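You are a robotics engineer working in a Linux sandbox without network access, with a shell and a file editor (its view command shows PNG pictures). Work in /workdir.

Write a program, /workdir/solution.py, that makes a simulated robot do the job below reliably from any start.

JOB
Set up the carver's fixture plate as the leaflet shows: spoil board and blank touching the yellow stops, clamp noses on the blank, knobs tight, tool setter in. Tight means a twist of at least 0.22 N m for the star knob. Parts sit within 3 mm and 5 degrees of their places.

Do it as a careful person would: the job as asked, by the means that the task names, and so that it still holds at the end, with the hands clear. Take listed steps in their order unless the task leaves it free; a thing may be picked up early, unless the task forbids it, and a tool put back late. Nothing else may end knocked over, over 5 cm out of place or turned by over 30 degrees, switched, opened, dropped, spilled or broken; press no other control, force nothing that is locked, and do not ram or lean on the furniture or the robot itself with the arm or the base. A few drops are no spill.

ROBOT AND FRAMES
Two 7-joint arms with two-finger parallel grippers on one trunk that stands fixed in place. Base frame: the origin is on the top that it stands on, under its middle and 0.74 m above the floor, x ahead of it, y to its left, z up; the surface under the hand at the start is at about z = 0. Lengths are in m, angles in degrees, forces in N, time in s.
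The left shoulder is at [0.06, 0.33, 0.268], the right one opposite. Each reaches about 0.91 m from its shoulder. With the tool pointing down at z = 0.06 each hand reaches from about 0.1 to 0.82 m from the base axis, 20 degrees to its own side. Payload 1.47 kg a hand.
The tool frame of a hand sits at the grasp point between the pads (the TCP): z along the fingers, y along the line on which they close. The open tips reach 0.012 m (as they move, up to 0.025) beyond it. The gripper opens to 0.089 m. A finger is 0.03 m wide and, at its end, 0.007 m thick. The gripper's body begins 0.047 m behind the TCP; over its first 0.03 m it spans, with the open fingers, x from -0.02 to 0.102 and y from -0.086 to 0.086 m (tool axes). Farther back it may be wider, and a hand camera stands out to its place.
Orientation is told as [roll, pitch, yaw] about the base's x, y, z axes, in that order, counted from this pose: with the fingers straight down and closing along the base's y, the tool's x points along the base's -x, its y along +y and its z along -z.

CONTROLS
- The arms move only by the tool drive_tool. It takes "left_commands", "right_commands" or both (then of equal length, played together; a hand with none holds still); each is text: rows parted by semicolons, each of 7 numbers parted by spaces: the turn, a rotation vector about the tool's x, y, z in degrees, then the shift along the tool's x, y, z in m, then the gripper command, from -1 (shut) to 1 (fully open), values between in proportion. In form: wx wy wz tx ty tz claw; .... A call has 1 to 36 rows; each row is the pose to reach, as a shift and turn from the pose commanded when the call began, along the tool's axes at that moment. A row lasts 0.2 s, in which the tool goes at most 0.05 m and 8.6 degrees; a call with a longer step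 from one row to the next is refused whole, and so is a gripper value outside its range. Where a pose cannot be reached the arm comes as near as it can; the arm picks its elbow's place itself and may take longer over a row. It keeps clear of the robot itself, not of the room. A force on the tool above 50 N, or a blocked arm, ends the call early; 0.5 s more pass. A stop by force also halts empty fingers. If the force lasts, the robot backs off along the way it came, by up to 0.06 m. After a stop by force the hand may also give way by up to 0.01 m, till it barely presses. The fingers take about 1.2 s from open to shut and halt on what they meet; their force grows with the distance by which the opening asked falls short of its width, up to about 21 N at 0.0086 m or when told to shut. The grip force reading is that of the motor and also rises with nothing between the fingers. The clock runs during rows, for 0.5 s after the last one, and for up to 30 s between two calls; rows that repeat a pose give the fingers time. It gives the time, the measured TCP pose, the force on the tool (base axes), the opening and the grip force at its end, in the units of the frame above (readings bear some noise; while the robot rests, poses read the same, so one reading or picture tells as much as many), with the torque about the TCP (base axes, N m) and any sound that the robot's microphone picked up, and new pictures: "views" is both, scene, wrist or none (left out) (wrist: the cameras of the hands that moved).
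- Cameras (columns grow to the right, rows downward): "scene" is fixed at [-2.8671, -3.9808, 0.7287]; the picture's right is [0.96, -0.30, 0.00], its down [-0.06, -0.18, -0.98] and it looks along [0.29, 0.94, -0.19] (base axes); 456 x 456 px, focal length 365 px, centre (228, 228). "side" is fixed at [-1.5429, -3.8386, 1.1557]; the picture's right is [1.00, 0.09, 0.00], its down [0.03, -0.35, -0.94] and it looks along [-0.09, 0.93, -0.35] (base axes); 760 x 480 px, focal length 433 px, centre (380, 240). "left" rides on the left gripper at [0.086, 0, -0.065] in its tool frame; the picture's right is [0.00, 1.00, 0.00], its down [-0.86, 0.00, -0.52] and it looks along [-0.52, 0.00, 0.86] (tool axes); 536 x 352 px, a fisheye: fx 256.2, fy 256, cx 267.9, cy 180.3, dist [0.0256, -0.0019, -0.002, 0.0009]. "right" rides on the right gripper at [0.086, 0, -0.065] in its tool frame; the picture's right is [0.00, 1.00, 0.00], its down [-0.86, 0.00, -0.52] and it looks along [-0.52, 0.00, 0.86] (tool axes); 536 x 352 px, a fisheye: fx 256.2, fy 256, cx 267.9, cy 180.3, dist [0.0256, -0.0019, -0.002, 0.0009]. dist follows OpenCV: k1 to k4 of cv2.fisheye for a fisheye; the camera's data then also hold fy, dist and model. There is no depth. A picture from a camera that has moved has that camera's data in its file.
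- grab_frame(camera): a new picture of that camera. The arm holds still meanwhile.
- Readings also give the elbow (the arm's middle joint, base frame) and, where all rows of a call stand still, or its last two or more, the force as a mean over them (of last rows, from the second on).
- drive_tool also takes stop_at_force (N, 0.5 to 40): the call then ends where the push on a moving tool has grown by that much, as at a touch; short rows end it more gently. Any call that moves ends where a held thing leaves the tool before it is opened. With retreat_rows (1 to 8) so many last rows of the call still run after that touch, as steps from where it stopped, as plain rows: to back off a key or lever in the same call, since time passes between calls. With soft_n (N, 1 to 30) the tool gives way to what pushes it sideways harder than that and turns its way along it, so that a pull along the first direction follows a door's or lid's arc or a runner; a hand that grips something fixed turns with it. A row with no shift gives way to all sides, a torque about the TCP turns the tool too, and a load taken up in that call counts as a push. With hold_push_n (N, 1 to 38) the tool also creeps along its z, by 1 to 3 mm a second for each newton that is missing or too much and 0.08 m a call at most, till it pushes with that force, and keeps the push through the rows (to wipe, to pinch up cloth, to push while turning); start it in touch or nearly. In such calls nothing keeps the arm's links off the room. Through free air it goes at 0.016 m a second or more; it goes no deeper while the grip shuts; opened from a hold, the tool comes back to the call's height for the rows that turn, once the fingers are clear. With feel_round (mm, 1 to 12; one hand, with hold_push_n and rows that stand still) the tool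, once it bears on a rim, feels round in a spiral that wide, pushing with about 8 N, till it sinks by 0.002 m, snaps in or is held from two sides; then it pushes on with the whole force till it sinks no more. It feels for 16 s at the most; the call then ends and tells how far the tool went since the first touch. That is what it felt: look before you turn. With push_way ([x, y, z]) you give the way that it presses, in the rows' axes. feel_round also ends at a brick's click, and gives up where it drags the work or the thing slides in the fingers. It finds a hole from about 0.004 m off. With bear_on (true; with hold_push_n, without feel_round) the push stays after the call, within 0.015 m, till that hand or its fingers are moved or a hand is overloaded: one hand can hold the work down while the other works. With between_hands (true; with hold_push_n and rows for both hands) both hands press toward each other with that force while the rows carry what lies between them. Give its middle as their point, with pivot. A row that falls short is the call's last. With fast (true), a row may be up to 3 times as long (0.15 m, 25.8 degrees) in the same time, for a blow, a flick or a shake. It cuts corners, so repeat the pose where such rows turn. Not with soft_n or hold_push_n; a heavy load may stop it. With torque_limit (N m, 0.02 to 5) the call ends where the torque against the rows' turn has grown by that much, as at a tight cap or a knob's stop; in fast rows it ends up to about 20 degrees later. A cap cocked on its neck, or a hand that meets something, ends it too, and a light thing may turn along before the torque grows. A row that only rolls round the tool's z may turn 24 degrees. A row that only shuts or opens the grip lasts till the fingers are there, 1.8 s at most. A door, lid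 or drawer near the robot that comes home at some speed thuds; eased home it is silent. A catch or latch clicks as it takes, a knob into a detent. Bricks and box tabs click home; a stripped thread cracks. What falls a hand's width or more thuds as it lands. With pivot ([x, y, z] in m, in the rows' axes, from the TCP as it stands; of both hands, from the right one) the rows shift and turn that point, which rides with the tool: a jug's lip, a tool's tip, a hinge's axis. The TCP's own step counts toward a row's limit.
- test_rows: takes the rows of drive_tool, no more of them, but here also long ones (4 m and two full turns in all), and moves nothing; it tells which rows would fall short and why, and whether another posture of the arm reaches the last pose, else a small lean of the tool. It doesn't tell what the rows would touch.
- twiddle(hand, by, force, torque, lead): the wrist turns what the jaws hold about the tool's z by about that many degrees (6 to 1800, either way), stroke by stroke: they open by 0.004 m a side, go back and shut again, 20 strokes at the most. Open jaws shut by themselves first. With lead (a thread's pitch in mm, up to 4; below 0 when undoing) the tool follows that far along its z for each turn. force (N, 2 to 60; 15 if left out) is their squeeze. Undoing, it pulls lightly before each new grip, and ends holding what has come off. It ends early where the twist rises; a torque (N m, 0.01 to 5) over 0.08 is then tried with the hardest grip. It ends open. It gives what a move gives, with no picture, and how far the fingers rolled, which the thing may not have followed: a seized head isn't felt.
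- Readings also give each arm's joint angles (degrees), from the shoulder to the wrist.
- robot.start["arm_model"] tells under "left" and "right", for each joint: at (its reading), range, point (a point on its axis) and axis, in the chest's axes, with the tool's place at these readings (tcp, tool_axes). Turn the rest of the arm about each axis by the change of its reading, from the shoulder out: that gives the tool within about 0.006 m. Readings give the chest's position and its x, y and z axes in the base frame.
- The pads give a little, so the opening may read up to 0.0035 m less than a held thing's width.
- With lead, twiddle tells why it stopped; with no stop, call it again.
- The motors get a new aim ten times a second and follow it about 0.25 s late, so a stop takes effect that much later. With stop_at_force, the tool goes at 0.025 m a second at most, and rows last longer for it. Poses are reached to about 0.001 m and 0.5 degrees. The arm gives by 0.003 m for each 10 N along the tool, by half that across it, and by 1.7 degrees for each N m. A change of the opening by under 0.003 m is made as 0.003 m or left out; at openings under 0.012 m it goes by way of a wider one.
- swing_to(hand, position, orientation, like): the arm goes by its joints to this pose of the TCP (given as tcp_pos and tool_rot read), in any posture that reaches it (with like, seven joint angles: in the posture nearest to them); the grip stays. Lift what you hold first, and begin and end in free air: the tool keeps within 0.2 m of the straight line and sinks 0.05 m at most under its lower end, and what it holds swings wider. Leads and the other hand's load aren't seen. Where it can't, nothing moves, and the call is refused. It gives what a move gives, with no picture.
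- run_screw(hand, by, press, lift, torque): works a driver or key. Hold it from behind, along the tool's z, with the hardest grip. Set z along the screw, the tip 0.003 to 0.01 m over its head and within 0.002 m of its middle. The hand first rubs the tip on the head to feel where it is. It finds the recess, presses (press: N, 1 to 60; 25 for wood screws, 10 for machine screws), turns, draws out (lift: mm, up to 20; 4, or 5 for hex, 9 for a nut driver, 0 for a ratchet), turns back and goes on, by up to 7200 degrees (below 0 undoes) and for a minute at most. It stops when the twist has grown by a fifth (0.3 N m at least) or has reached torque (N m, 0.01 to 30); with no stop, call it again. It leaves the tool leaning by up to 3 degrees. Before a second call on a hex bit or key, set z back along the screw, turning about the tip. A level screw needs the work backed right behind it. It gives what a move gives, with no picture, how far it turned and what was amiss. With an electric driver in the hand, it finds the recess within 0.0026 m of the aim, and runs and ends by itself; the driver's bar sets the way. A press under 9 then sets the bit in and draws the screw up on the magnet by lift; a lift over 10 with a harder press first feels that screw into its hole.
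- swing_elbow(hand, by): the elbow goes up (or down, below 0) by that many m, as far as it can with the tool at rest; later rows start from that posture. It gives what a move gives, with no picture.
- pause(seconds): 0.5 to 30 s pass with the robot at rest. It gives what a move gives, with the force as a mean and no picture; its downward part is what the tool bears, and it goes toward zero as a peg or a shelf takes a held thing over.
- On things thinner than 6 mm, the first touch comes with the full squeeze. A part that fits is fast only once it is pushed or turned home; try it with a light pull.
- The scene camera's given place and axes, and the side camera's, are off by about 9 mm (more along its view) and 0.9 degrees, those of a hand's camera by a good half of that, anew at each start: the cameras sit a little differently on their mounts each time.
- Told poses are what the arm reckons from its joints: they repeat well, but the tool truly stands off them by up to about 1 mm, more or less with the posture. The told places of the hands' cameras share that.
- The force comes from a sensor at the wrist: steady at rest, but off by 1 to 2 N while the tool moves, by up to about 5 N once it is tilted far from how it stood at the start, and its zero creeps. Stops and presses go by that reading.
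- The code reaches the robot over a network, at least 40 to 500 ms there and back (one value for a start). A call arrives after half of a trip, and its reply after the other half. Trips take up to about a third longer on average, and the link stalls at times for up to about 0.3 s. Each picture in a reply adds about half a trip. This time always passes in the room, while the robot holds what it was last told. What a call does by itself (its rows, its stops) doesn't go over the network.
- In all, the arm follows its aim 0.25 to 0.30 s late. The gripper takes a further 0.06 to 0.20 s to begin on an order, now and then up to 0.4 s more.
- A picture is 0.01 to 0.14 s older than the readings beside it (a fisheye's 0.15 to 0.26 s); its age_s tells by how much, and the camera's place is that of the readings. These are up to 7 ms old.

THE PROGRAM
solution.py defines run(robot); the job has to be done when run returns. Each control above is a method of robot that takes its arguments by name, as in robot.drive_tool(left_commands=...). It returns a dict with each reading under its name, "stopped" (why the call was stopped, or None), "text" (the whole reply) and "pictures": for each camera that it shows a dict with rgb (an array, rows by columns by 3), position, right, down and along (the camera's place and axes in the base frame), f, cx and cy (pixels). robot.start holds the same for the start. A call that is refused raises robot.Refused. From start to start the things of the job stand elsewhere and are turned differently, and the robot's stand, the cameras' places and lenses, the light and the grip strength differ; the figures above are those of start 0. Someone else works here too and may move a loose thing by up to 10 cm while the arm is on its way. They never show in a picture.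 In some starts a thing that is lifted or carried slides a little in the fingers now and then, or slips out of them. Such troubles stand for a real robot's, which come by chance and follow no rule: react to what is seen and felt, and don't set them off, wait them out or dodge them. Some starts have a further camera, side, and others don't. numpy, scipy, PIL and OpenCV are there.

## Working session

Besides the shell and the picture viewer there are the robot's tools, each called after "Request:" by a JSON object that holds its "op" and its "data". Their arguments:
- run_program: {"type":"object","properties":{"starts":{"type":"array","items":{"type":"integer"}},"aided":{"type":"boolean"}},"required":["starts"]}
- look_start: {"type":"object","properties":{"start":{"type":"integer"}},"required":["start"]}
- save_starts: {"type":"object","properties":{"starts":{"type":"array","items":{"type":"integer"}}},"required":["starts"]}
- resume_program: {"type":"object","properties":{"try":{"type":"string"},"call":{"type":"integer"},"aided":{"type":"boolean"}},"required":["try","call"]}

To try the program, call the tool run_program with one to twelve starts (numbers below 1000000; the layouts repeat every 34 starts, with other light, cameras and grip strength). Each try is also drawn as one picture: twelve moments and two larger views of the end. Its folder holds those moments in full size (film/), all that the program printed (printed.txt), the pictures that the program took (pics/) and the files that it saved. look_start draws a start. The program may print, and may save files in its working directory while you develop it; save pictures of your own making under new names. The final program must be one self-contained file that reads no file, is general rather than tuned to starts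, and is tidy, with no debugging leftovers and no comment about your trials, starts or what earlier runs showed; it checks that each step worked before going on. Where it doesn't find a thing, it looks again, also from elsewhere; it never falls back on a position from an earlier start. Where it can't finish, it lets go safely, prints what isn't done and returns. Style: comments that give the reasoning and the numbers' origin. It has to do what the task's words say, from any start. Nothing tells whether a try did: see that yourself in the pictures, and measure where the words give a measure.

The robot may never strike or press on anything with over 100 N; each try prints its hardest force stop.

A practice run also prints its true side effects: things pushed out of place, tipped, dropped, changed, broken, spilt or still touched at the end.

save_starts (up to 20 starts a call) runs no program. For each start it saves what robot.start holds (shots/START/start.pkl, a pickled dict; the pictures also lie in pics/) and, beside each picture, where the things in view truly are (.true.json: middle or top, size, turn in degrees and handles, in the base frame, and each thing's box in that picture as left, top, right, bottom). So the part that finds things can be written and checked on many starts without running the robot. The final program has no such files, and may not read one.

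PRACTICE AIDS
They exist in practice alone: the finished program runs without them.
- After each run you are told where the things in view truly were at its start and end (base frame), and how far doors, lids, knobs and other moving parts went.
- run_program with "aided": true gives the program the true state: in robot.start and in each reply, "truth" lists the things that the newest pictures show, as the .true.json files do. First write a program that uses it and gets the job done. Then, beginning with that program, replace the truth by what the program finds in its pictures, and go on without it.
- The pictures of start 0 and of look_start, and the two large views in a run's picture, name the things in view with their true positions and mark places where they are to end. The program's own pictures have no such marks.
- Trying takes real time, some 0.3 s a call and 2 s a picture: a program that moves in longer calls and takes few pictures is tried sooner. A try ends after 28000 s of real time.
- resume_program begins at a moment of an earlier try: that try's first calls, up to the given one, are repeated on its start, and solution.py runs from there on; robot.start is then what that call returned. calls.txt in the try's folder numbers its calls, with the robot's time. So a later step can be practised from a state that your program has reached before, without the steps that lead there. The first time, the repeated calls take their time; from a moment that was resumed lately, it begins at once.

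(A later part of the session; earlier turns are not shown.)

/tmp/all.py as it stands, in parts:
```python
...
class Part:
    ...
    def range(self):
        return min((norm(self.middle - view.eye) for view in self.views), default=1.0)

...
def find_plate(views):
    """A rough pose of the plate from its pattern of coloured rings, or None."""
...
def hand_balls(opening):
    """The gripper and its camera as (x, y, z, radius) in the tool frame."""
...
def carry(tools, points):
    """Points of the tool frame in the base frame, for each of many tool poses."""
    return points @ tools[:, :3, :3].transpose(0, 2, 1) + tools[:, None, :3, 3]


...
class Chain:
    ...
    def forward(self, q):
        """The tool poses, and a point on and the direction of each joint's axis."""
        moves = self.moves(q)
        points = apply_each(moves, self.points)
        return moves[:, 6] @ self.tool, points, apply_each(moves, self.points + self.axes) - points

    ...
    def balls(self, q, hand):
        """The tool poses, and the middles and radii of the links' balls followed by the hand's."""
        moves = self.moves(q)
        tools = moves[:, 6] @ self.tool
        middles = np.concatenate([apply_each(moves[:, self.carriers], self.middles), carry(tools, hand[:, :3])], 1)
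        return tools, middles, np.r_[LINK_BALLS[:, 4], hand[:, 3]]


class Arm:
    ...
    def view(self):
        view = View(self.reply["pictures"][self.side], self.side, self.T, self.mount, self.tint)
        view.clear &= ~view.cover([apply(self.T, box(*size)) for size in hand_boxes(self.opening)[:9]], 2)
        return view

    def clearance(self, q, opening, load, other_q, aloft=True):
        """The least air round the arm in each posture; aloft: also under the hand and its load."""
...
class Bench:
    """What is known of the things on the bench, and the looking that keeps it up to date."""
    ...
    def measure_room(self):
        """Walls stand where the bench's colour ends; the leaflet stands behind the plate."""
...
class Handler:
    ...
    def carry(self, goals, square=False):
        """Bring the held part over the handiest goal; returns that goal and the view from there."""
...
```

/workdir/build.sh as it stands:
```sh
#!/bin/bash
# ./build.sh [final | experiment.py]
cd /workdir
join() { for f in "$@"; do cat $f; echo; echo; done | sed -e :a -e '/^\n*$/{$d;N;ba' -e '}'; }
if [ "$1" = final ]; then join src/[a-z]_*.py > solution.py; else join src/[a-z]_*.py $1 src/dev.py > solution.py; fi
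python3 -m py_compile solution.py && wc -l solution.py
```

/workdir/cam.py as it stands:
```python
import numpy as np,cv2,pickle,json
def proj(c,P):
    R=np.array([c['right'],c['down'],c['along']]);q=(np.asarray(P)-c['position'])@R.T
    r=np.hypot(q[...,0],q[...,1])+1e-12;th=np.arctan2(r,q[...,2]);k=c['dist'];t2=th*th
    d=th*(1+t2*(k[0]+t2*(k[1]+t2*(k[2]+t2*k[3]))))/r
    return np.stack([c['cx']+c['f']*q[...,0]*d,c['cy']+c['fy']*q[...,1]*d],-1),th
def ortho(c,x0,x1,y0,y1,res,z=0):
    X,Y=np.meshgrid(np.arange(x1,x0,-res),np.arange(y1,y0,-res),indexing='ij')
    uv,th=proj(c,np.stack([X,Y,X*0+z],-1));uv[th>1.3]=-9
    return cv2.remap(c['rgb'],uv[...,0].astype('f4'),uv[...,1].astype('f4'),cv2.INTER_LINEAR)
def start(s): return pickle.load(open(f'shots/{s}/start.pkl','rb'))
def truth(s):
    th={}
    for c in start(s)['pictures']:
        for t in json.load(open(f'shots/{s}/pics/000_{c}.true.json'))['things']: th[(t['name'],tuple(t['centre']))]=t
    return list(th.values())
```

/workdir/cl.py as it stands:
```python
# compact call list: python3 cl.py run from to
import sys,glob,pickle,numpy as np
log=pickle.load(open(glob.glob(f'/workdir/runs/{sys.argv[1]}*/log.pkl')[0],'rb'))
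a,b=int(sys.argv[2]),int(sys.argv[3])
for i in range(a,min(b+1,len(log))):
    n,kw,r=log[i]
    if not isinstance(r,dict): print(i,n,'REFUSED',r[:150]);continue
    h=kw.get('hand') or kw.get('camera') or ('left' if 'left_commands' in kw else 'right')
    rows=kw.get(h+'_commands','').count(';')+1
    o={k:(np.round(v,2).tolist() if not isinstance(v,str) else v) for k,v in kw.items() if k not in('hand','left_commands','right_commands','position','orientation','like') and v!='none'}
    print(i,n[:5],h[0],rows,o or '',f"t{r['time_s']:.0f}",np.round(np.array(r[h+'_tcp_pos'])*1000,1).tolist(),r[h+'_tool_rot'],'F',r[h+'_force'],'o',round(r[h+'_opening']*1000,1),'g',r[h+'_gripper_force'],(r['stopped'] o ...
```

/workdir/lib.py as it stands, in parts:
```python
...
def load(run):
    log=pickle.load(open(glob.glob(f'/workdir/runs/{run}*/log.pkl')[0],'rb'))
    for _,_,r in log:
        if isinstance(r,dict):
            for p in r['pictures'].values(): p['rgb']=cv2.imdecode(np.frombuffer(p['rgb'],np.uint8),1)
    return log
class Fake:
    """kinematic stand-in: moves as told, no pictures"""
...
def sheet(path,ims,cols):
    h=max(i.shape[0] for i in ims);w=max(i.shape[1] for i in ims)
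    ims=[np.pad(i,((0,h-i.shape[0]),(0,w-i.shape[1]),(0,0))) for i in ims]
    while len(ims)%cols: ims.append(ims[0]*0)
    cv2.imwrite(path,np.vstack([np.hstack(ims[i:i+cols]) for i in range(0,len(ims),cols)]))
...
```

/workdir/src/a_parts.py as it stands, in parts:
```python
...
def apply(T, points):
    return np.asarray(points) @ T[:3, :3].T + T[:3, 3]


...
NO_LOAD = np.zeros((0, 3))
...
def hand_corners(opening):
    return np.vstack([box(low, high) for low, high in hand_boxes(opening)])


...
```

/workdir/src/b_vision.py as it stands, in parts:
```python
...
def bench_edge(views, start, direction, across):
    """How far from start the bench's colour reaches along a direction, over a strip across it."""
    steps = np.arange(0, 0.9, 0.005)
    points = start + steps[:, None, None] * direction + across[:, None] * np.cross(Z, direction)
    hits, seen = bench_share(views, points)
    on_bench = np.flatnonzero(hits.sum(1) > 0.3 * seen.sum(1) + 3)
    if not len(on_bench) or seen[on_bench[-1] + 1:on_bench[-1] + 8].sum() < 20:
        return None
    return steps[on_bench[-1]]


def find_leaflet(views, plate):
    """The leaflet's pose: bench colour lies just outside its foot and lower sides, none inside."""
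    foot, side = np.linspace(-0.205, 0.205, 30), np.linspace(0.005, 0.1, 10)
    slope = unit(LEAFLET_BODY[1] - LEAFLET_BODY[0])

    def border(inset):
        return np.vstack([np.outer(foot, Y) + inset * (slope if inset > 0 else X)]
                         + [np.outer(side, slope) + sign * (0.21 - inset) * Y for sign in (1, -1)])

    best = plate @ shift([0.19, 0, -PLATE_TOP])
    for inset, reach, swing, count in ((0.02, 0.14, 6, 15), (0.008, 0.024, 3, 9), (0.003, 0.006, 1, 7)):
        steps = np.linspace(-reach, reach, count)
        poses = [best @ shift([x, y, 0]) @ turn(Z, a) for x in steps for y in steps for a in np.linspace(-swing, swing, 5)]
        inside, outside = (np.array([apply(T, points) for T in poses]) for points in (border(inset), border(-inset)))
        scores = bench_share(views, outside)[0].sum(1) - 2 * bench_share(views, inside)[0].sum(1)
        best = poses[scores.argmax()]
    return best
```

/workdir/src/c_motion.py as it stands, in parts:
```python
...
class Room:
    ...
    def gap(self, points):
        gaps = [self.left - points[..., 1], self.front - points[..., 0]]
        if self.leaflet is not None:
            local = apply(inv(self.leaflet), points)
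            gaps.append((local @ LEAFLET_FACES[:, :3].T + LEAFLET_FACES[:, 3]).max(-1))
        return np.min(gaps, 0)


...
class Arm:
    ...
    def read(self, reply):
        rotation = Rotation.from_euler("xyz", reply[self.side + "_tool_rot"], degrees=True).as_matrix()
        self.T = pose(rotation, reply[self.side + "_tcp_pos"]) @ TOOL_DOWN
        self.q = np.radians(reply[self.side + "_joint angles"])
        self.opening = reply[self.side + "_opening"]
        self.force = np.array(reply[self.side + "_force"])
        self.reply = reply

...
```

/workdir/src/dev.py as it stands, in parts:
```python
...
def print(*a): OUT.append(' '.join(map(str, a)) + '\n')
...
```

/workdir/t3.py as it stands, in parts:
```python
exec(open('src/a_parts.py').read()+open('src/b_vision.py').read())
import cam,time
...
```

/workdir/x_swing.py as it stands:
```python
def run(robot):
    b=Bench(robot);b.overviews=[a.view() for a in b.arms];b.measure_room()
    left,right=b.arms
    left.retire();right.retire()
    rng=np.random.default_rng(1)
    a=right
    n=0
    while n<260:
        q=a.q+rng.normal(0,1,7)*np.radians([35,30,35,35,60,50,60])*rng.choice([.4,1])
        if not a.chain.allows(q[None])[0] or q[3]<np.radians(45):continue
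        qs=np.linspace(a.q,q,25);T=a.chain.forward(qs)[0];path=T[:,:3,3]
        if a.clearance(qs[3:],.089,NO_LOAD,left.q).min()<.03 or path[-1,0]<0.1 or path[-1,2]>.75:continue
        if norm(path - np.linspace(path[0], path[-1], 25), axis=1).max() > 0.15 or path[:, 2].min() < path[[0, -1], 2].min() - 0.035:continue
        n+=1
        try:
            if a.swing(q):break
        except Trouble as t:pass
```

Request:
{"op": "run_program", "data": {"starts": [5]}}

```text
start 5: the program ran to its end; ended at 30 s after 16 calls; force stops 1, the hardest at 50 N; side effects: none; picture: runs/011_start5/film.png
truly, at the start (base frame, m): yellow stop middle [0.625, 0.459, 0.018], turned 171.0 degrees; red heel post middle [0.274, 0.592, 0.021], turned 77.0 degrees; blue strap clamp middle [0.365, 0.004, 0.005], turned 139.0 degrees; yellow stop middle [0.286, 0.388, 0.018], turned -77.0 degrees; red heel post middle [0.502, 0.616, 0.021], turned -141.0 degrees; blue strap clamp middle [0.489, -0.104, 0.005], turned -52.0 degrees; yellow stop middle [0.292, 0.487, 0.018], turned -137.0 degrees; red heel post middle [0.489, 0.323, 0.021], turned -8.0 degrees; blue strap clamp middle [0.301, -0.11, 0.005], turned 40.0 degrees; spoil board middle [0.171, 0.531, 0.005], turned 109.0 degrees; thick carving blank middle [0.351, 0.451, 0.009], turned -88.0 degrees; green tool setter middle [0.485, 0.01, 0.016], turned 172.0 degrees; star knob middle [0.131, 0.06, 0.012], turned -3.0 degrees; star knob middle [0.341, -0.182, 0.012], turned -5.0 degrees; star knob middle [0.201, -0.22, 0.012], turned 7.0 degrees; leaflet middle [0.629, 0.207, 0.133], turned -89.0 degrees
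truly, at the end (base frame, m): yellow stop middle [0.625, 0.459, 0.018], turned 171.0 degrees; red heel post middle [0.274, 0.592, 0.021], turned 77.0 degrees; blue strap clamp middle [0.365, 0.004, 0.005], turned 139.0 degrees; yellow stop middle [0.286, 0.388, 0.018], turned -77.0 degrees; red heel post middle [0.502, 0.616, 0.021], turned -141.0 degrees; blue strap clamp middle [0.489, -0.104, 0.005], turned -52.0 degrees; yellow stop middle [0.292, 0.487, 0.018], turned -137.0 degrees; red heel post middle [0.489, 0.323, 0.021], turned -8.0 degrees; blue strap clamp middle [0.301, -0.11, 0.005], turned 40.0 degrees; spoil board middle [0.171, 0.531, 0.005], turned 109.0 degrees; thick carving blank middle [0.351, 0.451, 0.009], turned -88.0 degrees; green tool setter middle [0.485, 0.01, 0.016], turned 172.0 degrees; star knob middle [0.131, 0.06, 0.012], turned -3.0 degrees; star knob middle [0.341, -0.182, 0.012], turned -5.0 degrees; star knob middle [0.201, -0.22, 0.012], turned 7.0 degrees
calls 17 cpu 0
```

```bash
cd /workdir; python3 cl.py 011 0 16 j | cut -c1-330; python3 - <<'E'
import pickle,numpy as np
log=pickle.load(open('/workdir/runs/011_start5/log.pkl','rb'))
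for n,kw,r in log[-4:]: print(np.round(kw['like']),np.round(kw['position'],3),kw['orientation']); 
print(r['text'])
E
python3 - <<'E'
from PIL import Image
import glob
fs=sorted(glob.glob('/workdir/runs/011_start5/film/*'));print(fs)
E
```

```text
0 start r 1  t0 [388.0, 51.2, 316.7] [-0.1, -0.2, 0.3] F [0.0, 0.0, 0.0] o 88.7 g 0.0   [42.9, 4.5, 6.7, 97.0, -0.7, 78.4, -130.4]
1 swing l 1  t3 [256.7, 329.6, 642.0] [0.0, 15.1, 180.0] F [-0.1, 0.0, -0.2] o 88.7 g 0.1   [0.1, -30.0, 0.0, 69.9, 0.0, 125.0, 0.1]
2 swing r 1  t6 [257.0, -329.5, 641.6] [-0.1, 15.2, -179.9] F [0.0, 0.1, 0.1] o 88.7 g 0.2   [0.6, -30.2, -0.2, 70.2, -0.1, 124.8, 0.3]
3 swing r 1  t7 [225.1, -204.0, 680.1] [-6.1, 17.3, -141.5] F [-0.3, 0.0, 0.2] o 88.7 g 0.1   [5.2, -19.9, 4.9, 51.3, 21.5, 134.1, -12.5]
4 swing r 1  t9 [290.9, -240.1, 631.3] [1.7, 6.3, -137.8] F [0.0, 0.0, 0.1] o 88.7 g 0.0   [10.0, -16.4, 5.5, 59.0, 3.9, 130.8, -24.1]
5 swing r 1  t10 [279.9, -258.1, 681.3] [10.3, 13.8, -129.9] F [0.0, 0.0, -0.2] o 88.7 g 0.1   [17.4, -16.1, 1.7, 48.4, -1.8, 130.7, -31.1]
6 swing r 1  t13 [554.8, -672.4, 438.2] [23.3, 7.3, -162.4] F [0.1, 0.1, 0.1] o 88.7 g 0.1   [-0.4, 10.5, -35.5, 80.0, -2.9, 68.7, -49.8]
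7 swing r 1  t15 [205.4, -842.6, 454.2] [40.3, -32.9, 142.4] F [0.1, -0.4, 0.5] o 88.7 g 0.0   [-56.1, 18.0, 4.8, 69.6, -50.6, 105.8, -34.7]
8 swing r 1  t17 [120.2, -865.1, 401.0] [38.2, -32.1, 121.2] F [-0.1, -0.3, 0.2] o 88.7 g 0.0   [-71.4, 28.5, 12.4, 60.7, -49.8, 114.4, -23.7]
9 swing r 1  t20 [283.6, -809.2, 455.4] [1.0, 10.0, 163.8] F [-0.2, 0.2, 0.2] o 88.7 g 0.1   [-50.8, 10.4, -21.3, 69.1, 11.4, 94.5, -53.7]
10 swing r 1  t21 [283.5, -814.7, 425.9] [-2.6, 13.6, -172.9] F [0.2, 0.3, 0.1] o 88.7 g 0.0   [-52.4, 16.4, -26.0, 65.9, 21.2, 99.9, -81.4]
11 swing r 1  t22 [306.4, -860.4, 619.2] [38.6, 11.0, -155.5] F [-0.1, 0.0, 0.0] o 88.7 g 0.2   [-48.9, 8.4, -24.8, 58.0, 16.8, 76.5, -91.3]
12 swing r 1  t24 [248.2, -939.3, 652.1] [47.6, 26.5, -174.7] F [0.2, -0.1, 0.2] o 88.7 g 0.0   [-53.9, 12.2, -29.4, 57.4, 22.5, 61.3, -74.8]
13 swing r 1  t26 [220.6, -1022.5, 402.1] [38.0, -1.7, -176.9] F [0.0, 0.0, 0.3] o 88.7 g 0.2   [-50.4, 23.2, -32.0, 77.7, 5.9, 44.8, -82.6]
14 swing r 1  t27 [533.7, -847.9, 390.3] [17.1, -16.8, -112.2] F [0.3, 0.0, -0.1] o 88.7 g 0.1   [-43.5, 32.3, -2.7, 54.0, -6.8, 71.4, -115.0]
15 swing r 1  t29 [627.9, -608.6, 505.7] [29.3, -2.4, -79.9] F [-0.1, 0.3, -0.2] o 88.7 g 0.0   [-30.2, 21.8, -4.1, 51.9, 19.9, 83.3, -132.8]
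16 swing r 1  t30 [700.1, -639.1, 432.9] [30.6, -9.6, -88.3] F [-2.1, 0.8, 0.9] o 89.2 g 0.7 stopped (right hand): the force on the tool passed its limit at 50 N (the readings are fro  [-25.7, 27.5, -3.5, 58.8, 10.3, 62.9, -125.0]
[-49.  24. -34.  78.   7.  45. -84.] [ 0.221 -1.023  0.401] [37.814979784626374, -1.6490040686830654, -176.7240588582791]
[ -44.   32.   -2.   54.   -7.   71. -115.] [ 0.531 -0.849  0.39 ] [16.951782017665092, -16.7276248487804, -112.11854720943869]
[ -30.   21.   -5.   53.   21.   83. -133.] [ 0.627 -0.61   0.505] [29.32427428313252, -2.238765515270102, -80.03523970793226]
[ -22.   33.    1.   68.   -4.   38. -114.] [ 0.778 -0.618  0.355] [36.93803059026476, -18.887906162049855, -91.15524944133458]
time_s: 30.0
left_tcp_pos: [0.2569, 0.3301, 0.6414]
left_tool_rot: [0.1, 15.0, -179.8]
left_force: [0.3, 0.3, 0.5]
left_wrist_torque: [-0.04, 0.06, 0.0]
left_opening: 0.0887
left_gripper_force: 0.0
left_joint angles: [0.0, -30.0, -0.1, 70.0, 0.0, 125.0, 0.2]
left_elbow: [-0.041, 0.3299, 0.548]
right_tcp_pos: [0.7001, -0.6391, 0.4329]
right_tool_rot: [30.6, -9.6, -88.3]
right_force: [-2.1, 0.8, 0.9]
right_wrist_torque: [-0.1, -0.07, 0.0]
right_opening: 0.0892
right_gripper_force: 0.7
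right_joint angles: [-25.7, 27.5, -3.5, 58.8, 10.3, 62.9, -125.0]
right_elbow: [0.222, -0.4121, 0.504]
chest position: [0.0001, 0.0001, 0.268]
chest axes: [[1.0, 0.0001, 0.0001], [-0.0001, 1.0, 0.0], [-0.0001, 0.0, 1.0]]
head pan, tilt: [21.6, 58.7]
stops so far: 1, the hardest at 50 N
stopped (right hand): the force on the tool passed its limit at 50 N (the readings are from after the stop); the commanded pose is now the measured one
['/workdir/runs/011_start5/film/00_0s.png', '/workdir/runs/011_start5/film/01_0s.png', '/workdir/runs/011_start5/film/02_6s.png', '/workdir/runs/011_start5/film/03_6s.png', '/workdir/runs/011_start5/film/04_13s.png', '/workdir/runs/011_start5/film/05_13s.png', '/workdir/runs/011_start5/film/06_19s.png', '/workdir/runs/011_start5/film/07_19s.png', '/workdir/runs/011_start5/film/08_26s.png', '/workdir/runs/011_start5/film/09_26s.png', '/workdir/runs/011_start5/film/10_30s.png', '/workdir/runs/011_start5/film/11_30s.png']
```

```bash
cd /workdir; cat > t21.py <<'E'
from lib import *
import cam
log=load('011');b=Bench(Fake(log[0][2]));b.overviews=[a.view() for a in b.arms];b.measure_room();print(b.room.left,b.room.front)
sheet('v/a.png',[v.rgb[...,::-1] for v in b.overviews],2)
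for s in range(34):
    d=cam.start(s);b=Bench(Fake(d));b.overviews=[a.view() for a in b.arms];b.measure_room();r0=(round(b.room.left,3),round(b.room.front,3))
    b.plate=find_plate(b.overviews)
    if b.plate is not None:b.measure_room()
    L=[t['centre'][:2] for t in cam.truth(s) if t['name']=='leaflet']
    print(s,r0,(round(b.room.left,3),round(b.room.front,3)),None if b.plate is None else b.plate[:2,3].round(3),L[:1],None if b.room.leaflet is None else apply(b.room.leaflet,[.0965,0,0])[:2].round(3))
E
python3 t21.py
```

```text
0.795 1.0350000000000001
0 (np.float64(0.5), np.float64(0.74)) (np.float64(0.5), np.float64(0.745)) [ 0.33  -0.105] [[0.581, -0.148]] [ 0.59  -0.154]
1 (np.float64(0.59), np.float64(0.755)) (np.float64(0.59), np.float64(0.751)) [ 0.336 -0.   ] [] [ 0.633 -0.024]
2 (np.float64(0.79), np.float64(0.74)) (np.float64(0.79), np.float64(0.743)) [0.328 0.195] [[0.624, 0.091]] [0.627 0.087]
3 (np.float64(0.595), np.float64(0.74)) (np.float64(0.595), np.float64(0.74)) [ 0.335 -0.01 ] [] [ 0.617 -0.15 ]
4 (np.float64(0.49), np.float64(0.74)) (np.float64(0.492), np.float64(0.743)) [ 0.328 -0.103] [] [ 0.624 -0.187]
5 (np.float64(0.795), np.float64(1.035)) (np.float64(0.798), np.float64(0.76)) [0.335 0.193] [[0.629, 0.207]] [0.635 0.203]
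6 (np.float64(0.79), np.float64(0.76)) (np.float64(0.788), np.float64(0.747)) [0.332 0.193] [[0.615, 0.147]] [0.619 0.144]
7 (np.float64(0.59), np.float64(0.74)) (np.float64(0.59), np.float64(0.74)) [ 0.335 -0.005] [[0.613, -0.046]] [ 0.622 -0.049]
8 (np.float64(0.595), np.float64(0.745)) (np.float64(0.596), np.float64(0.747)) [0.332 0.001] [[0.609, -0.108]] [ 0.612 -0.108]
9 (np.float64(0.685), np.float64(0.74)) (np.float64(0.685), np.float64(0.74)) None [] None
10 (np.float64(0.495), np.float64(0.75)) (np.float64(0.493), np.float64(0.749)) [ 0.334 -0.097] [[0.623, -0.14]] [ 0.632 -0.135]
11 (np.float64(0.74), np.float64(0.695)) (np.float64(0.741), np.float64(0.694)) [0.289 0.146] [] [0.58  0.116]
12 (np.float64(0.64), np.float64(0.695)) (np.float64(0.64), np.float64(0.694)) [0.284 0.045] [[0.581, 0.045]] [0.588 0.04 ]
13 (np.float64(0.48), np.float64(0.74)) (np.float64(0.481), np.float64(0.743)) [ 0.333 -0.104] [[0.609, -0.157]] [ 0.617 -0.161]
14 (np.float64(0.58), np.float64(0.745)) (np.float64(0.578), np.float64(0.746)) [ 0.336 -0.007] [[0.633, -0.051]] [ 0.641 -0.058]
15 (np.float64(0.78), np.float64(0.74)) (np.float64(0.78), np.float64(0.742)) [0.337 0.2  ] [[0.62, 0.103]] [0.624 0.104]
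16 (0.48, np.float64(0.735)) (np.float64(0.492), np.float64(0.735)) [ 0.33  -0.098] [[0.619, -0.165]] [ 0.625 -0.165]
17 (np.float64(0.51), np.float64(0.74)) (np.float64(0.514), np.float64(0.745)) [ 0.33  -0.106] [[0.622, -0.132]] [ 0.625 -0.134]
18 (np.float64(0.535), np.float64(0.695)) (np.float64(0.538), np.float64(0.693)) [ 0.288 -0.052] [] [ 0.593 -0.084]
19 (np.float64(0.7), np.float64(0.69)) (np.float64(0.7), np.float64(0.69)) None [] None
20 (np.float64(0.495), np.float64(0.74)) (np.float64(0.491), np.float64(0.747)) [ 0.332 -0.104] [] [ 0.622 -0.153]
21 (np.float64(0.495), np.float64(0.745)) (np.float64(0.493), np.float64(0.745)) [ 0.335 -0.102] [] [ 0.628 -0.187]
22 (np.float64(0.495), np.float64(0.75)) (np.float64(0.494), np.float64(0.748)) [ 0.338 -0.106] [] [ 0.634 -0.071]
23 (np.float64(0.6), np.float64(0.745)) (np.float64(0.601), np.float64(0.744)) [0.334 0.006] [] [ 0.626 -0.025]
24 (np.float64(0.685), np.float64(0.74)) (np.float64(0.683), np.float64(0.739)) [0.324 0.098] [[0.622, 0.068]] [0.622 0.062]
25 (np.float64(0.65), np.float64(0.74)) (np.float64(0.651), np.float64(0.736)) [0.331 0.056] [[0.629, -0.028]] [ 0.632 -0.018]
26 (np.float64(0.69), np.float64(0.735)) (np.float64(0.691), np.float64(0.734)) [0.334 0.101] [] [0.63  0.069]
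27 (np.float64(0.59), np.float64(0.69)) (np.float64(0.593), np.float64(0.691)) [0.281 0.003] [[0.566, -0.056]] [ 0.567 -0.056]
28 (np.float64(0.485), np.float64(0.735)) (np.float64(0.485), np.float64(0.735)) [ 0.34 -0.11] [[0.61, -0.195]] [ 0.625 -0.206]
29 (np.float64(0.49), np.float64(0.745)) (np.float64(0.49), np.float64(0.744)) [ 0.329 -0.1  ] [] [ 0.623 -0.09 ]
30 (np.float64(0.585), np.float64(0.74)) (np.float64(0.585), np.float64(0.741)) [ 0.331 -0.005] [] [ 0.638 -0.026]
31 (np.float64(0.79), np.float64(0.745)) (np.float64(0.794), np.float64(0.745)) [0.335 0.194] [[0.602, 0.141]] [0.61  0.141]
32 (np.float64(0.79), np.float64(0.745)) (np.float64(0.79), np.float64(0.743)) [0.333 0.2  ] [[0.622, 0.168]] [0.63  0.167]
33 (np.float64(0.685), np.float64(0.74)) (np.float64(0.685), np.float64(0.741)) [0.331 0.1  ] [[0.627, 0.068]] [0.628 0.068]
```

View /workdir/v/a.png

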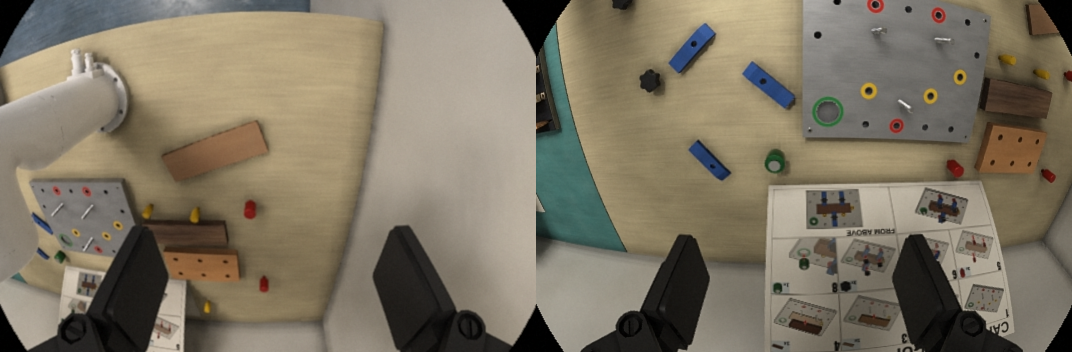

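```bash
cd /workdir; python3 - <<'E'
p='src/b_vision.py';s=open(p).read()
old=s[s.index("    on_bench = np.flatnonzero(hits.sum(1) > 0.3"):s.index("def find_leaflet")]
new='''    # The edge is where the evidence for the bench's colour stops adding up.
    last = np.cumsum(hits.sum(1) - 0.3 * seen.sum(1)).argmax()
    return steps[last] if hits[last].any() and seen[last + 1:last + 8].sum() >= 20 else None


'''
s=s.replace(old,new);open(p,'w').write(s)
p='src/c_motion.py';s=open(p).read()
s=s.replace("gaps = [self.left - points[..., 1], self.front - points[..., 0]]","# The bench is 1.2 m wide; on the next one, nothing tall stands within 0.22 m of it.\n        gaps = [self.left - points[..., 1], self.front - points[..., 0], points[..., 1] - self.left + 1.42]")
open(p,'w').write(s)
E
python3 t21.py | sed 's/np.float64//g' | cut -c1-70; ./build.sh x_swing.py
```

```text
0.8 0.765
0 ((0.5), (0.74)) ((0.5), (0.745)) [ 0.33  -0.105] [[0.581, -0.148]] [
1 ((0.59), (0.755)) ((0.59), (0.756)) [ 0.336 -0.   ] [] [ 0.633 -0.02
2 ((0.79), (0.74)) ((0.79), (0.743)) [0.328 0.195] [[0.624, 0.091]] [0
3 ((0.595), (0.74)) ((0.595), (0.74)) [ 0.335 -0.01 ] [] [ 0.617 -0.15
4 ((0.49), (0.74)) ((0.492), (0.743)) [ 0.328 -0.103] [] [ 0.624 -0.18
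5 ((0.8), (0.765)) ((0.798), (0.76)) [0.335 0.193] [[0.629, 0.207]] [0
6 ((0.79), (0.765)) ((0.793), (0.752)) [0.332 0.193] [[0.615, 0.147]] 
7 ((0.59), (0.745)) ((0.59), (0.745)) [ 0.335 -0.005] [[0.613, -0.046]
8 ((0.595), (0.745)) ((0.606), (0.747)) [0.332 0.001] [[0.609, -0.108]
9 ((0.685), (0.74)) ((0.685), (0.74)) None [] None
10 ((0.495), (0.75)) ((0.493), (0.749)) [ 0.334 -0.097] [[0.623, -0.14
11 ((0.74), (0.695)) ((0.741), (0.694)) [0.289 0.146] [] [0.58  0.116]
12 ((0.64), (0.695)) ((0.64), (0.694)) [0.284 0.045] [[0.581, 0.045]] 
13 ((0.485), (0.74)) ((0.481), (0.748)) [ 0.333 -0.104] [[0.609, -0.15
14 ((0.58), (0.75)) ((0.583), (0.746)) [ 0.336 -0.007] [[0.633, -0.051
15 ((0.78), (0.74)) ((0.78), (0.742)) [0.337 0.2  ] [[0.62, 0.103]] [0
16 ((0.495), (0.735)) ((0.497), (0.74)) [ 0.33  -0.098] [[0.619, -0.16
17 ((0.515), (0.74)) ((0.514), (0.745)) [ 0.33  -0.106] [[0.622, -0.13
18 ((0.535), (0.695)) ((0.538), (0.693)) [ 0.288 -0.052] [] [ 0.593 -0
19 ((0.705), (0.69)) ((0.705), (0.69)) None [] None
20 ((0.495), (0.745)) ((0.491), (0.747)) [ 0.332 -0.104] [] [ 0.622 -0
21 ((0.495), (0.745)) ((0.493), (0.745)) [ 0.335 -0.102] [] [ 0.628 -0
22 ((0.495), (0.75)) ((0.499), (0.748)) [ 0.338 -0.106] [] [ 0.634 -0.
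23 ((0.6), (0.75)) ((0.601), (0.749)) [0.334 0.006] [] [ 0.626 -0.025]
24 ((0.685), (0.74)) ((0.683), (0.739)) [0.324 0.098] [[0.622, 0.068]]
25 ((0.655), (0.74)) ((0.651), (0.736)) [0.331 0.056] [[0.629, -0.028]
26 ((0.695), (0.735)) ((0.696), (0.734)) [0.334 0.101] [] [0.63  0.069
27 ((0.595), (0.69)) ((0.593), (0.691)) [0.281 0.003] [[0.566, -0.056]
28 ((0.485), (0.735)) ((0.485), (0.74)) [ 0.34 -0.11] [[0.61, -0.195]]
29 ((0.49), (0.745)) ((0.49), (0.749)) [ 0.329 -0.1  ] [] [ 0.623 -0.0
30 ((0.585), (0.75)) ((0.585), (0.751)) [ 0.331 -0.005] [] [ 0.638 -0.
31 ((0.795), (0.745)) ((0.794), (0.745)) [0.335 0.194] [[0.602, 0.141]
32 ((0.795), (0.75)) ((0.795), (0.743)) [0.333 0.2  ] [[0.622, 0.168]]
33 ((0.685), (0.745)) ((0.685), (0.741)) [0.331 0.1  ] [[0.627, 0.068]
1989 solution.py
```

Request:
{"op": "run_program", "data": {"starts": [4]}}

```text
start 4: the program ran to its end; ended at 604 s after 263 calls; force stops 0; side effects: none; picture: runs/012_start4/film.png
truly, at the start (base frame, m): yellow stop middle [0.548, 0.063, 0.018], turned -154.0 degrees; red heel post middle [0.655, 0.131, 0.021], turned 87.0 degrees; blue strap clamp middle [0.437, -0.309, 0.005], turned 57.0 degrees; yellow stop middle [0.478, -0.004, 0.018], turned -26.0 degrees; red heel post middle [0.472, -0.059, 0.021], turned -170.0 degrees; blue strap clamp middle [0.374, -0.427, 0.005], turned -168.0 degrees; yellow stop middle [0.587, 0.095, 0.018], turned -123.0 degrees; red heel post middle [0.248, 0.139, 0.021], turned -121.0 degrees; blue strap clamp middle [0.31, -0.301, 0.005], turned 118.0 degrees; spoil board middle [0.116, 0.136, 0.005], turned -128.0 degrees; thick carving blank middle [0.347, 0.173, 0.009], turned -85.0 degrees; green tool setter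 middle [0.21, -0.448, 0.016], turned 65.0 degrees; star knob middle [0.171, -0.033, 0.012], turned 109.0 degrees; star knob middle [0.422, -0.522, 0.012], turned 63.0 degrees; star knob middle [0.188, -0.247, 0.012], turned -52.0 degrees; drilled post block middle [0.453, 0.173, 0.01], turned -90.0 degrees
truly, at the end (base frame, m): yellow stop middle [0.548, 0.063, 0.018], turned -154.0 degrees; red heel post middle [0.655, 0.131, 0.021], turned 87.0 degrees; blue strap clamp middle [0.437, -0.309, 0.005], turned 57.0 degrees; yellow stop middle [0.478, -0.004, 0.018], turned -26.0 degrees; red heel post middle [0.472, -0.059, 0.021], turned -170.0 degrees; blue strap clamp middle [0.374, -0.427, 0.005], turned -168.0 degrees; yellow stop middle [0.587, 0.095, 0.018], turned -123.0 degrees; red heel post middle [0.248, 0.139, 0.021], turned -121.0 degrees; blue strap clamp middle [0.31, -0.301, 0.005], turned 118.0 degrees; spoil board middle [0.116, 0.136, 0.005], turned -128.0 degrees; thick carving blank middle [0.347, 0.173, 0.009], turned -85.0 degrees; star knob middle [0.171, -0.033, 0.012], turned 109.0 degrees; star knob middle [0.188, -0.247, 0.012], turned -52.0 degrees
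[25] REFUSED swing_to it found no way there; nothing moved
[75] REFUSED swing_to it found no way there; nothing moved
[122] REFUSED swing_to it found no way there; nothing moved
[209] REFUSED swing_to it found no way there; nothing moved
[259] REFUSED swing_to it found no way there; nothing moved
calls 264 cpu 735
```

```bash
cd /workdir; cat > t22.py <<'E'
from lib import *
rows=[]
for run in sys.argv[1:]:
  log=load(run);b=Bench(Fake(log[0][2]));last=log[0][2]
  for i,(n,kw,r) in enumerate(log):
    if n=='swing_to':
        a=[x for x in b.arms if x.side==kw['hand']][0]
        q0=np.radians(last[a.side+'_joint angles']);q1=np.radians(kw['like'])
        qs=np.linspace(q0,q1,21);T=a.chain.forward(qs)[0];p=T[:,:3,3]
        dev_=norm(p-np.linspace(p[0],p[-1],21),axis=1).max();sink=p[[0,-1],2].min()-p[:,2].min()
        tilt=np.degrees(np.arccos(-T[:,2,2]))
        tt,pts,ax=a.chain.forward(q1[None]);J=np.concatenate([np.cross(ax,tt[:,None,:3,3]-pts),.3*ax],2)[0]
        sv=np.linalg.svd(J)[1].min()
        ok=isinstance(r,dict)
        miss=abs(np.array(r[a.side+'_joint angles'])-kw['like']).max() if ok else -1
        dt=r['time_s']-last['time_s'] if ok else 0
        rows.append((run,i,miss,dev_,sink,tilt[0],tilt[-1],tilt.max(),sv,np.degrees(q0).round().astype(int).tolist(),np.degrees(q1).round().astype(int).tolist(),r[a.side+'_joint angles'] if ok else None))
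    if isinstance(r,dict):last=r
seen=set()
for r in rows:
    if (r[2]<0 or r[2]>12) and str(r[9:11]) not in seen:
        seen.add(str(r[9:11]));print(r[0][-7:],r[1],f'miss {r[2]:.0f} dev {r[3]:.2f} sink {r[4]:.3f} tilt {r[5]:.0f} {r[6]:.0f} {r[7]:.0f} sv {r[8]:.3f}',r[9],r[10],None if r[11] is None else np.round(r[11]).astype(int).tolist())
ok=np.array([r[2:9] for r in rows if r[2]>=0])
print(len(ok),'miss pct',np.percentile(ok[:,0],[50,75,90,97]),'dev',ok[:,1].max(),'sink',ok[:,2].max(),'tilt bulge',np.sort(ok[:,5]-ok[:,3:5].max(1))[-8:])
print('tilt bulge refused',[round(r[7]-max(r[5],r[6]),1) for r in rows if r[2]<0])
E
python3 t22.py 012 010_start4 010_start13
```

```text
012 25 miss -1 dev 0.01 sink 0.000 tilt 84 106 106 sv 0.056 [29, 20, -8, 50, -91, 118, 87] [4, 31, -3, 51, -117, 128, 128] None
012 33 miss 18 dev 0.02 sink 0.000 tilt 34 20 34 sv 0.058 [-54, -9, -24, 46, 8, 110, 34] [-25, 2, -30, 64, 3, 94, 45] [-43, 2, -12, 64, 2, 95, 46]
012 51 miss 17 dev 0.02 sink 0.002 tilt 71 65 71 sv 0.105 [-42, 62, 137, 73, -80, 69, 90] [-50, 54, 137, 83, -107, 94, 114] [-64, 43, 129, 82, -90, 80, 116]
012 56 miss 13 dev 0.01 sink 0.000 tilt 71 76 76 sv 0.145 [-85, 44, 134, 123, -100, 83, 61] [-89, 64, 134, 116, -115, 81, -50] [-101, 52, 132, 115, -106, 68, -46]
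012 58 miss 43 dev 0.02 sink 0.000 tilt 64 66 66 sv 0.105 [-98, 41, 135, 95, -82, 74, -77] [-108, 63, 142, 85, -76, 75, -46] [-138, 40, 130, 88, -33, 50, -63]
012 75 miss -1 dev 0.04 sink 0.000 tilt 56 86 86 sv 0.007 [-116, 45, 133, 62, 25, 126, -32] [-122, 2, 88, 74, 89, 111, -24] None
012 122 miss -1 dev 0.01 sink 0.000 tilt 54 80 80 sv 0.034 [1, -2, 76, 69, -53, 99, -69] [12, 6, 74, 79, -85, 87, -91] None
012 150 miss 13 dev 0.00 sink 0.000 tilt 82 74 82 sv 0.025 [-1, -5, 64, 97, -103, -11, -7] [19, 1, 48, 97, -109, -29, 46] [6, 1, 61, 98, -108, -29, 45]
012 159 miss 178 dev 0.02 sink 0.000 tilt 63 94 94 sv 0.062 [-43, -21, 80, 101, -96, -60, 131] [-28, -10, 69, 115, -63, -61, 111] [57, -21, 6, 122, 115, 34, -67]
012 179 miss 25 dev 0.02 sink 0.000 tilt 107 134 134 sv 0.104 [-57, -28, 7, 139, -168, 38, -133] [-60, -52, 32, 157, -158, 62, -113] [-35, -44, 11, 159, -162, 69, -130]
012 180 miss 209 dev 0.07 sink 0.000 tilt 134 149 179 sv 0.111 [-35, -44, 11, 159, -162, 69, -130] [-34, -64, 34, 154, -159, 123, -143] [107, -50, -51, 136, -66, -86, -54]
012 190 miss 59 dev 0.12 sink 0.000 tilt 76 106 106 sv 0.091 [67, -24, 13, 132, 80, -13, -1] [-16, -68, 31, 126, 135, -27, -38] [43, -43, 19, 132, 86, -74, -10]
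012 209 miss -1 dev 0.04 sink 0.002 tilt 13 106 106 sv 0.095 [54, -41, -43, 58, -63, 134, 36] [44, -25, -50, 117, -123, 134, -47] None
012 213 miss 35 dev 0.02 sink 0.001 tilt 11 55 55 sv 0.116 [73, -60, -31, 90, -25, 140, -7] [66, -68, -47, 90, 6, 118, -46] [37, -35, -62, 88, 28, 129, -80]
012 259 miss -1 dev 0.04 sink 0.000 tilt 82 109 109 sv 0.082 [-9, -19, -25, 103, 95, -54, -37] [-52, 3, 37, 112, 46, -61, 20] None
012 263 miss 179 dev 0.02 sink 0.000 tilt 92 106 106 sv 0.065 [16, 12, -52, 90, 84, -35, -137] [17, 8, -66, 113, 39, -48, -138] [-55, -12, 0, 110, -140, 32, 30]
_start4 308 miss -1 dev 0.06 sink 0.003 tilt 0 55 55 sv 0.039 [110, -52, -47, 162, 141, -65, -91] [107, -34, -56, 151, 60, -8, -73] None
_start4 309 miss -1 dev 0.09 sink 0.000 tilt 0 60 60 sv 0.016 [110, -52, -47, 162, 141, -65, -91] [92, -24, -21, 145, 70, -8, -52] None
_start4 325 miss -1 dev 0.05 sink 0.000 tilt 71 98 99 sv 0.092 [84, -47, -35, 140, 104, -18, -66] [55, -41, -23, 116, 70, 30, -46] None
start13 42 miss 39 dev 0.05 sink 0.000 tilt 5 0 5 sv 0.115 [40, 43, 1, 53, -2, 79, 102] [65, 16, 11, 109, -4, 55, 138] [49, 32, 2, 69, -1, 72, 113]
start13 50 miss 16 dev 0.00 sink 0.000 tilt 0 0 0 sv 0.129 [62, 2, 7, 132, -1, 46, -58] [77, 3, -9, 131, 1, 46, -69] [61, 3, 7, 131, -1, 46, -68]
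start13 70 miss 17 dev 0.01 sink 0.000 tilt 0 0 0 sv 0.133 [44, -2, 4, 137, 0, 45, 138] [74, 2, 3, 132, 0, 46, 100] [58, 2, 20, 132, -1, 46, 100]
start13 72 miss 24 dev 0.00 sink 0.000 tilt 0 0 0 sv 0.133 [58, 2, 20, 132, -1, 46, 100] [81, 2, -4, 132, 0, 46, 72] [57, 2, 21, 132, -1, 46, 73]
start13 140 miss 13 dev 0.01 sink 0.002 tilt 20 0 20 sv 0.129 [19, 5, 20, 128, 21, 56, -123] [40, -3, 9, 138, 1, 45, 138] [27, -3, 22, 138, 2, 45, 137]
start13 148 miss -1 dev 0.14 sink 0.000 tilt 39 101 101 sv 0.089 [5, -10, 10, 47, -33, 114, 12] [23, -15, 18, 102, -100, 35, 64] None
start13 151 miss -1 dev 0.14 sink 0.000 tilt 39 101 101 sv 0.089 [5, -10, 10, 48, -33, 114, 12] [23, -16, 18, 102, -100, 35, 64] None
400 miss pct [ 1.8929  3.3898  5.8079 16.1951] dev 0.14714957793953495 sink 0.024730449972712565 tilt bulge [ 2.8514  2.8818  3.5769  3.6825  7.509  11.1467 12.3513 29.6024]
tilt bulge refused [np.float64(0.0), np.float64(0.0), np.float64(0.0), np.float64(0.0), np.float64(0.0), np.float64(0.0), np.float64(0.3), np.float64(0.3), np.float64(0.3), np.float64(0.3), np.float64(0.3), np.float64(0.3), np.float64(0.3), np.float64(0.3), np.float64(0.3), np.float64(0.3), np.float64(0.3), np.float64(0.3), np.float64(0.3), np.float64(0.3), np.float64(0.3), np.float64(0.8), np.float64(0.4), np.float64(0.4), np.float64(0.4), np.float64(0.4), np.float64(0.4), np.float64(0.4), np.float64(0.4), np.float64(0.4), np.float64(0.4), np.float64(0.4), np.float64(0.4), np.float64(0.4), np.float64(0.4), np.float64(0.4)]
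```

```bash
cd /workdir; cat > t23.py <<'E'
from lib import *
F=[];Yv=[];ID=[]
for run in sys.argv[1:]:
  log=load(run);b=Bench(Fake(log[0][2]));last=log[0][2];seen=set()
  for i,(n,kw,r) in enumerate(log):
    if n=='swing_to':
        a=[x for x in b.arms if x.side==kw['hand']][0]
        q0=np.radians(last[a.side+'_joint angles']);q1=np.radians(kw['like'])
        key=str(np.round(np.r_[q0,q1],1))
        ok=isinstance(r,dict)
        if key not in seen and not (ok and r['stopped']):
            seen.add(key)
            qs=np.linspace(q0,q1,21);T,pts,ax=a.chain.forward(qs);p=T[:,:3,3];low=p[[0,-1],2].min()
            hc=carry(T,hand_corners(.089))[...,2].min(1)
            _,mid,rad=a.chain.balls(qs,hand_balls(.089));lz=(mid[...,2]-rad)
            car=a.chain.carriers
            f=dict(hand_low=hc.min()-low,hand_start=hc.min()-hc[0],hand_vs=hc.min()-min(low,hc[0]),wrist=pts[:,5,2].min()-low,wrist0=pts[:,5,2].min()-min(low,pts[0,5,2]),wristd=pts[-1,5,2]-pts[0,5,2],
               elbow=pts[:,3,2].min(),elbowd=pts[-1,3,2]-pts[0,3,2],elbowlow=pts[:,3,2].min()-low,
               tilt=np.degrees(np.arccos(-T[-1,2,2])),dtilt=np.degrees(np.arccos(-T[-1,2,2])-np.arccos(-T[0,2,2])),
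               rel=(pts[-1,5,2]-p[-1,2])-(pts[0,5,2]-p[0,2]),dz=p[-1,2]-p[0,2],
               clear=a.clearance(qs,.089,NO_LOAD,np.radians(last[a.other.side+'_joint angles']),False).min(),x=mid[...,0].min(),z=p[:,2].max(),top=(mid[...,2]+rad).max())
            got=np.radians(r[a.side+'_joint angles']) if ok else None
            bad=(not ok) or norm(a.chain.forward(got[None])[1][0,3]-pts[-1,3])>.04 or abs(got-q1)[3:].max()>.5
            F.append(f);Yv.append(bad);ID.append((run,i,ok))
    if isinstance(r,dict):last=r
Yv=np.array(Yv);print(Yv.sum(),len(Yv))
for k in F[0]:
    v=np.array([f[k] for f in F]);auc=(v[Yv][:,None]>v[~Yv]).mean()
    print(f'{k:10s} auc {auc:.2f} bad',np.round(v[Yv],2),'good',np.percentile(v[~Yv],[0,2,10,50,90,98,100]).round(2))
print([i for i,y in zip(ID,Yv) if y])
E
python3 t23.py 012 010_start4 010_start13
```

```text
18 407
hand_low   auc 0.24 bad [-0.14 -0.06 -0.04 -0.05 -0.04 -0.08 -0.04 -0.18 -0.24 -0.07 -0.1  -0.03 -0.15 -0.14 -0.02 -0.01 -0.06 -0.12] good [-0.23 -0.15 -0.09 -0.03 -0.01 -0.01 -0.01]
hand_start auc 0.36 bad [-0.09 -0.02  0.    0.   -0.01 -0.03  0.   -0.04  0.    0.   -0.09 -0.01 -0.07 -0.05 -0.01 -0.    0.   -0.13] good [-0.51 -0.25 -0.13 -0.    0.    0.    0.  ]
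hand_vs    auc 0.30 bad [-0.09 -0.02  0.    0.   -0.01 -0.03  0.   -0.04  0.    0.   -0.09 -0.01 -0.07 -0.05 -0.01 -0.    0.   -0.12] good [-0.11 -0.08 -0.05 -0.    0.    0.    0.  ]
wrist      auc 0.22 bad [-0.1   0.04  0.08  0.07  0.03  0.05  0.05 -0.05 -0.12  0.04 -0.03  0.15 -0.13 -0.13  0.24  0.25  0.12 -0.03] good [-0.21 -0.07 -0.    0.19  0.25  0.25  0.26]
wrist0     auc 0.22 bad [-0.1   0.04  0.08  0.07  0.03  0.05  0.05 -0.05  0.    0.04 -0.03  0.15 -0.13 -0.1   0.24  0.25  0.12 -0.03] good [-0.09 -0.03  0.    0.19  0.25  0.25  0.26]
wristd     auc 0.38 bad [-0.1   0.02  0.03  0.01 -0.06 -0.07 -0.07 -0.06  0.04  0.1  -0.26 -0.09 -0.18 -0.1  -0.    0.05  0.14 -0.22] good [-0.48 -0.24 -0.1   0.    0.1   0.27  0.49]
elbow      auc 0.28 bad [0.49 0.44 0.43 0.44 0.5  0.56 0.55 0.48 0.43 0.42 0.51 0.41 0.56 0.55 0.48 0.48 0.5  0.56] good [0.4  0.43 0.48 0.54 0.56 0.56 0.57]
elbowd     auc 0.47 bad [-0.03  0.03 -0.07 -0.08  0.06 -0.    0.01 -0.07 -0.08 -0.14  0.03 -0.04 -0.    0.01  0.05  0.08  0.02 -0.  ] good [-0.16 -0.09 -0.03 -0.    0.03  0.08  0.15]
elbowlow   auc 0.20 bad [-0.23 -0.24 -0.07 -0.2  -0.2  -0.08  0.09 -0.01 -0.12 -0.07 -0.08 -0.09 -0.06 -0.06  0.34  0.34  0.1  -0.13] good [-0.22 -0.17 -0.09  0.11  0.41  0.43  0.44]
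tilt       auc 0.84 bad [106.24  64.87  76.03  66.    85.65  79.66  93.66 133.71 149.34 106.34 106.28  55.15 109.24 106.36  54.81  59.54  98.18 100.74] good [  0.     0.     0.    39.64  92.4  111.87 142.67]
dtilt      auc 0.87 bad [21.92 -5.9   5.24  1.95 29.32 25.69 30.25 27.21 15.73 30.45 93.61 43.8  27.12 14.02 54.64 59.38 26.93 61.65] good [-87.68 -42.51 -20.59  -0.08  19.99  35.44  71.17]
rel        auc 0.10 bad [-0.1   0.05 -0.05 -0.03 -0.1  -0.09 -0.17 -0.12 -0.13 -0.08 -0.3  -0.13 -0.18 -0.1  -0.11 -0.14 -0.17 -0.18] good [-0.22 -0.13 -0.08 -0.    0.08  0.14  0.29]
dz         auc 0.71 bad [ 0.   -0.03  0.08  0.05  0.03  0.02  0.1   0.06  0.17  0.18  0.04  0.04  0.    0.    0.1   0.19  0.31 -0.04] good [-0.51 -0.26 -0.14  0.    0.14  0.31  0.51]
clear      auc 0.44 bad [-0.03  0.01  0.04  0.04  0.07  0.06  0.04  0.05  0.05  0.04  0.06  0.04  0.04  0.05  0.03  0.03  0.06  0.03] good [-0.07 -0.05 -0.01  0.05  0.06  0.06  0.07]
x          auc 0.43 bad [ 0.03  0.06  0.06 -0.02 -0.02  0.03 -0.01 -0.06 -0.15 -0.18 -0.04 -0.05 -0.03  0.04 -0.01 -0.01 -0.04 -0.01] good [-0.21 -0.18 -0.06 -0.01  0.06  0.06  0.06]
z          auc 0.74 bad [0.72 0.71 0.58 0.69 0.73 0.66 0.56 0.56 0.74 0.66 0.63 0.55 0.66 0.62 0.24 0.33 0.71 0.79] good [0.12 0.13 0.13 0.53 0.7  0.74 0.78]
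top        auc 0.63 bad [0.84 0.84 0.7  0.85 0.89 0.85 0.69 0.65 0.77 0.73 0.88 0.8  0.74 0.7  0.6  0.63 0.8  0.98] good [0.53 0.6  0.62 0.7  0.88 0.97 0.98]
[('012', 25, False), ('012', 51, True), ('012', 56, True), ('012', 58, True), ('012', 75, False), ('012', 122, False), ('012', 159, True), ('012', 179, True), ('012', 180, True), ('012', 190, True), ('012', 209, False), ('012', 213, True), ('012', 259, False), ('012', 263, True), ('010_start4', 308, False), ('010_start4', 309, False), ('010_start4', 325, False), ('010_start13', 148, False)]
```

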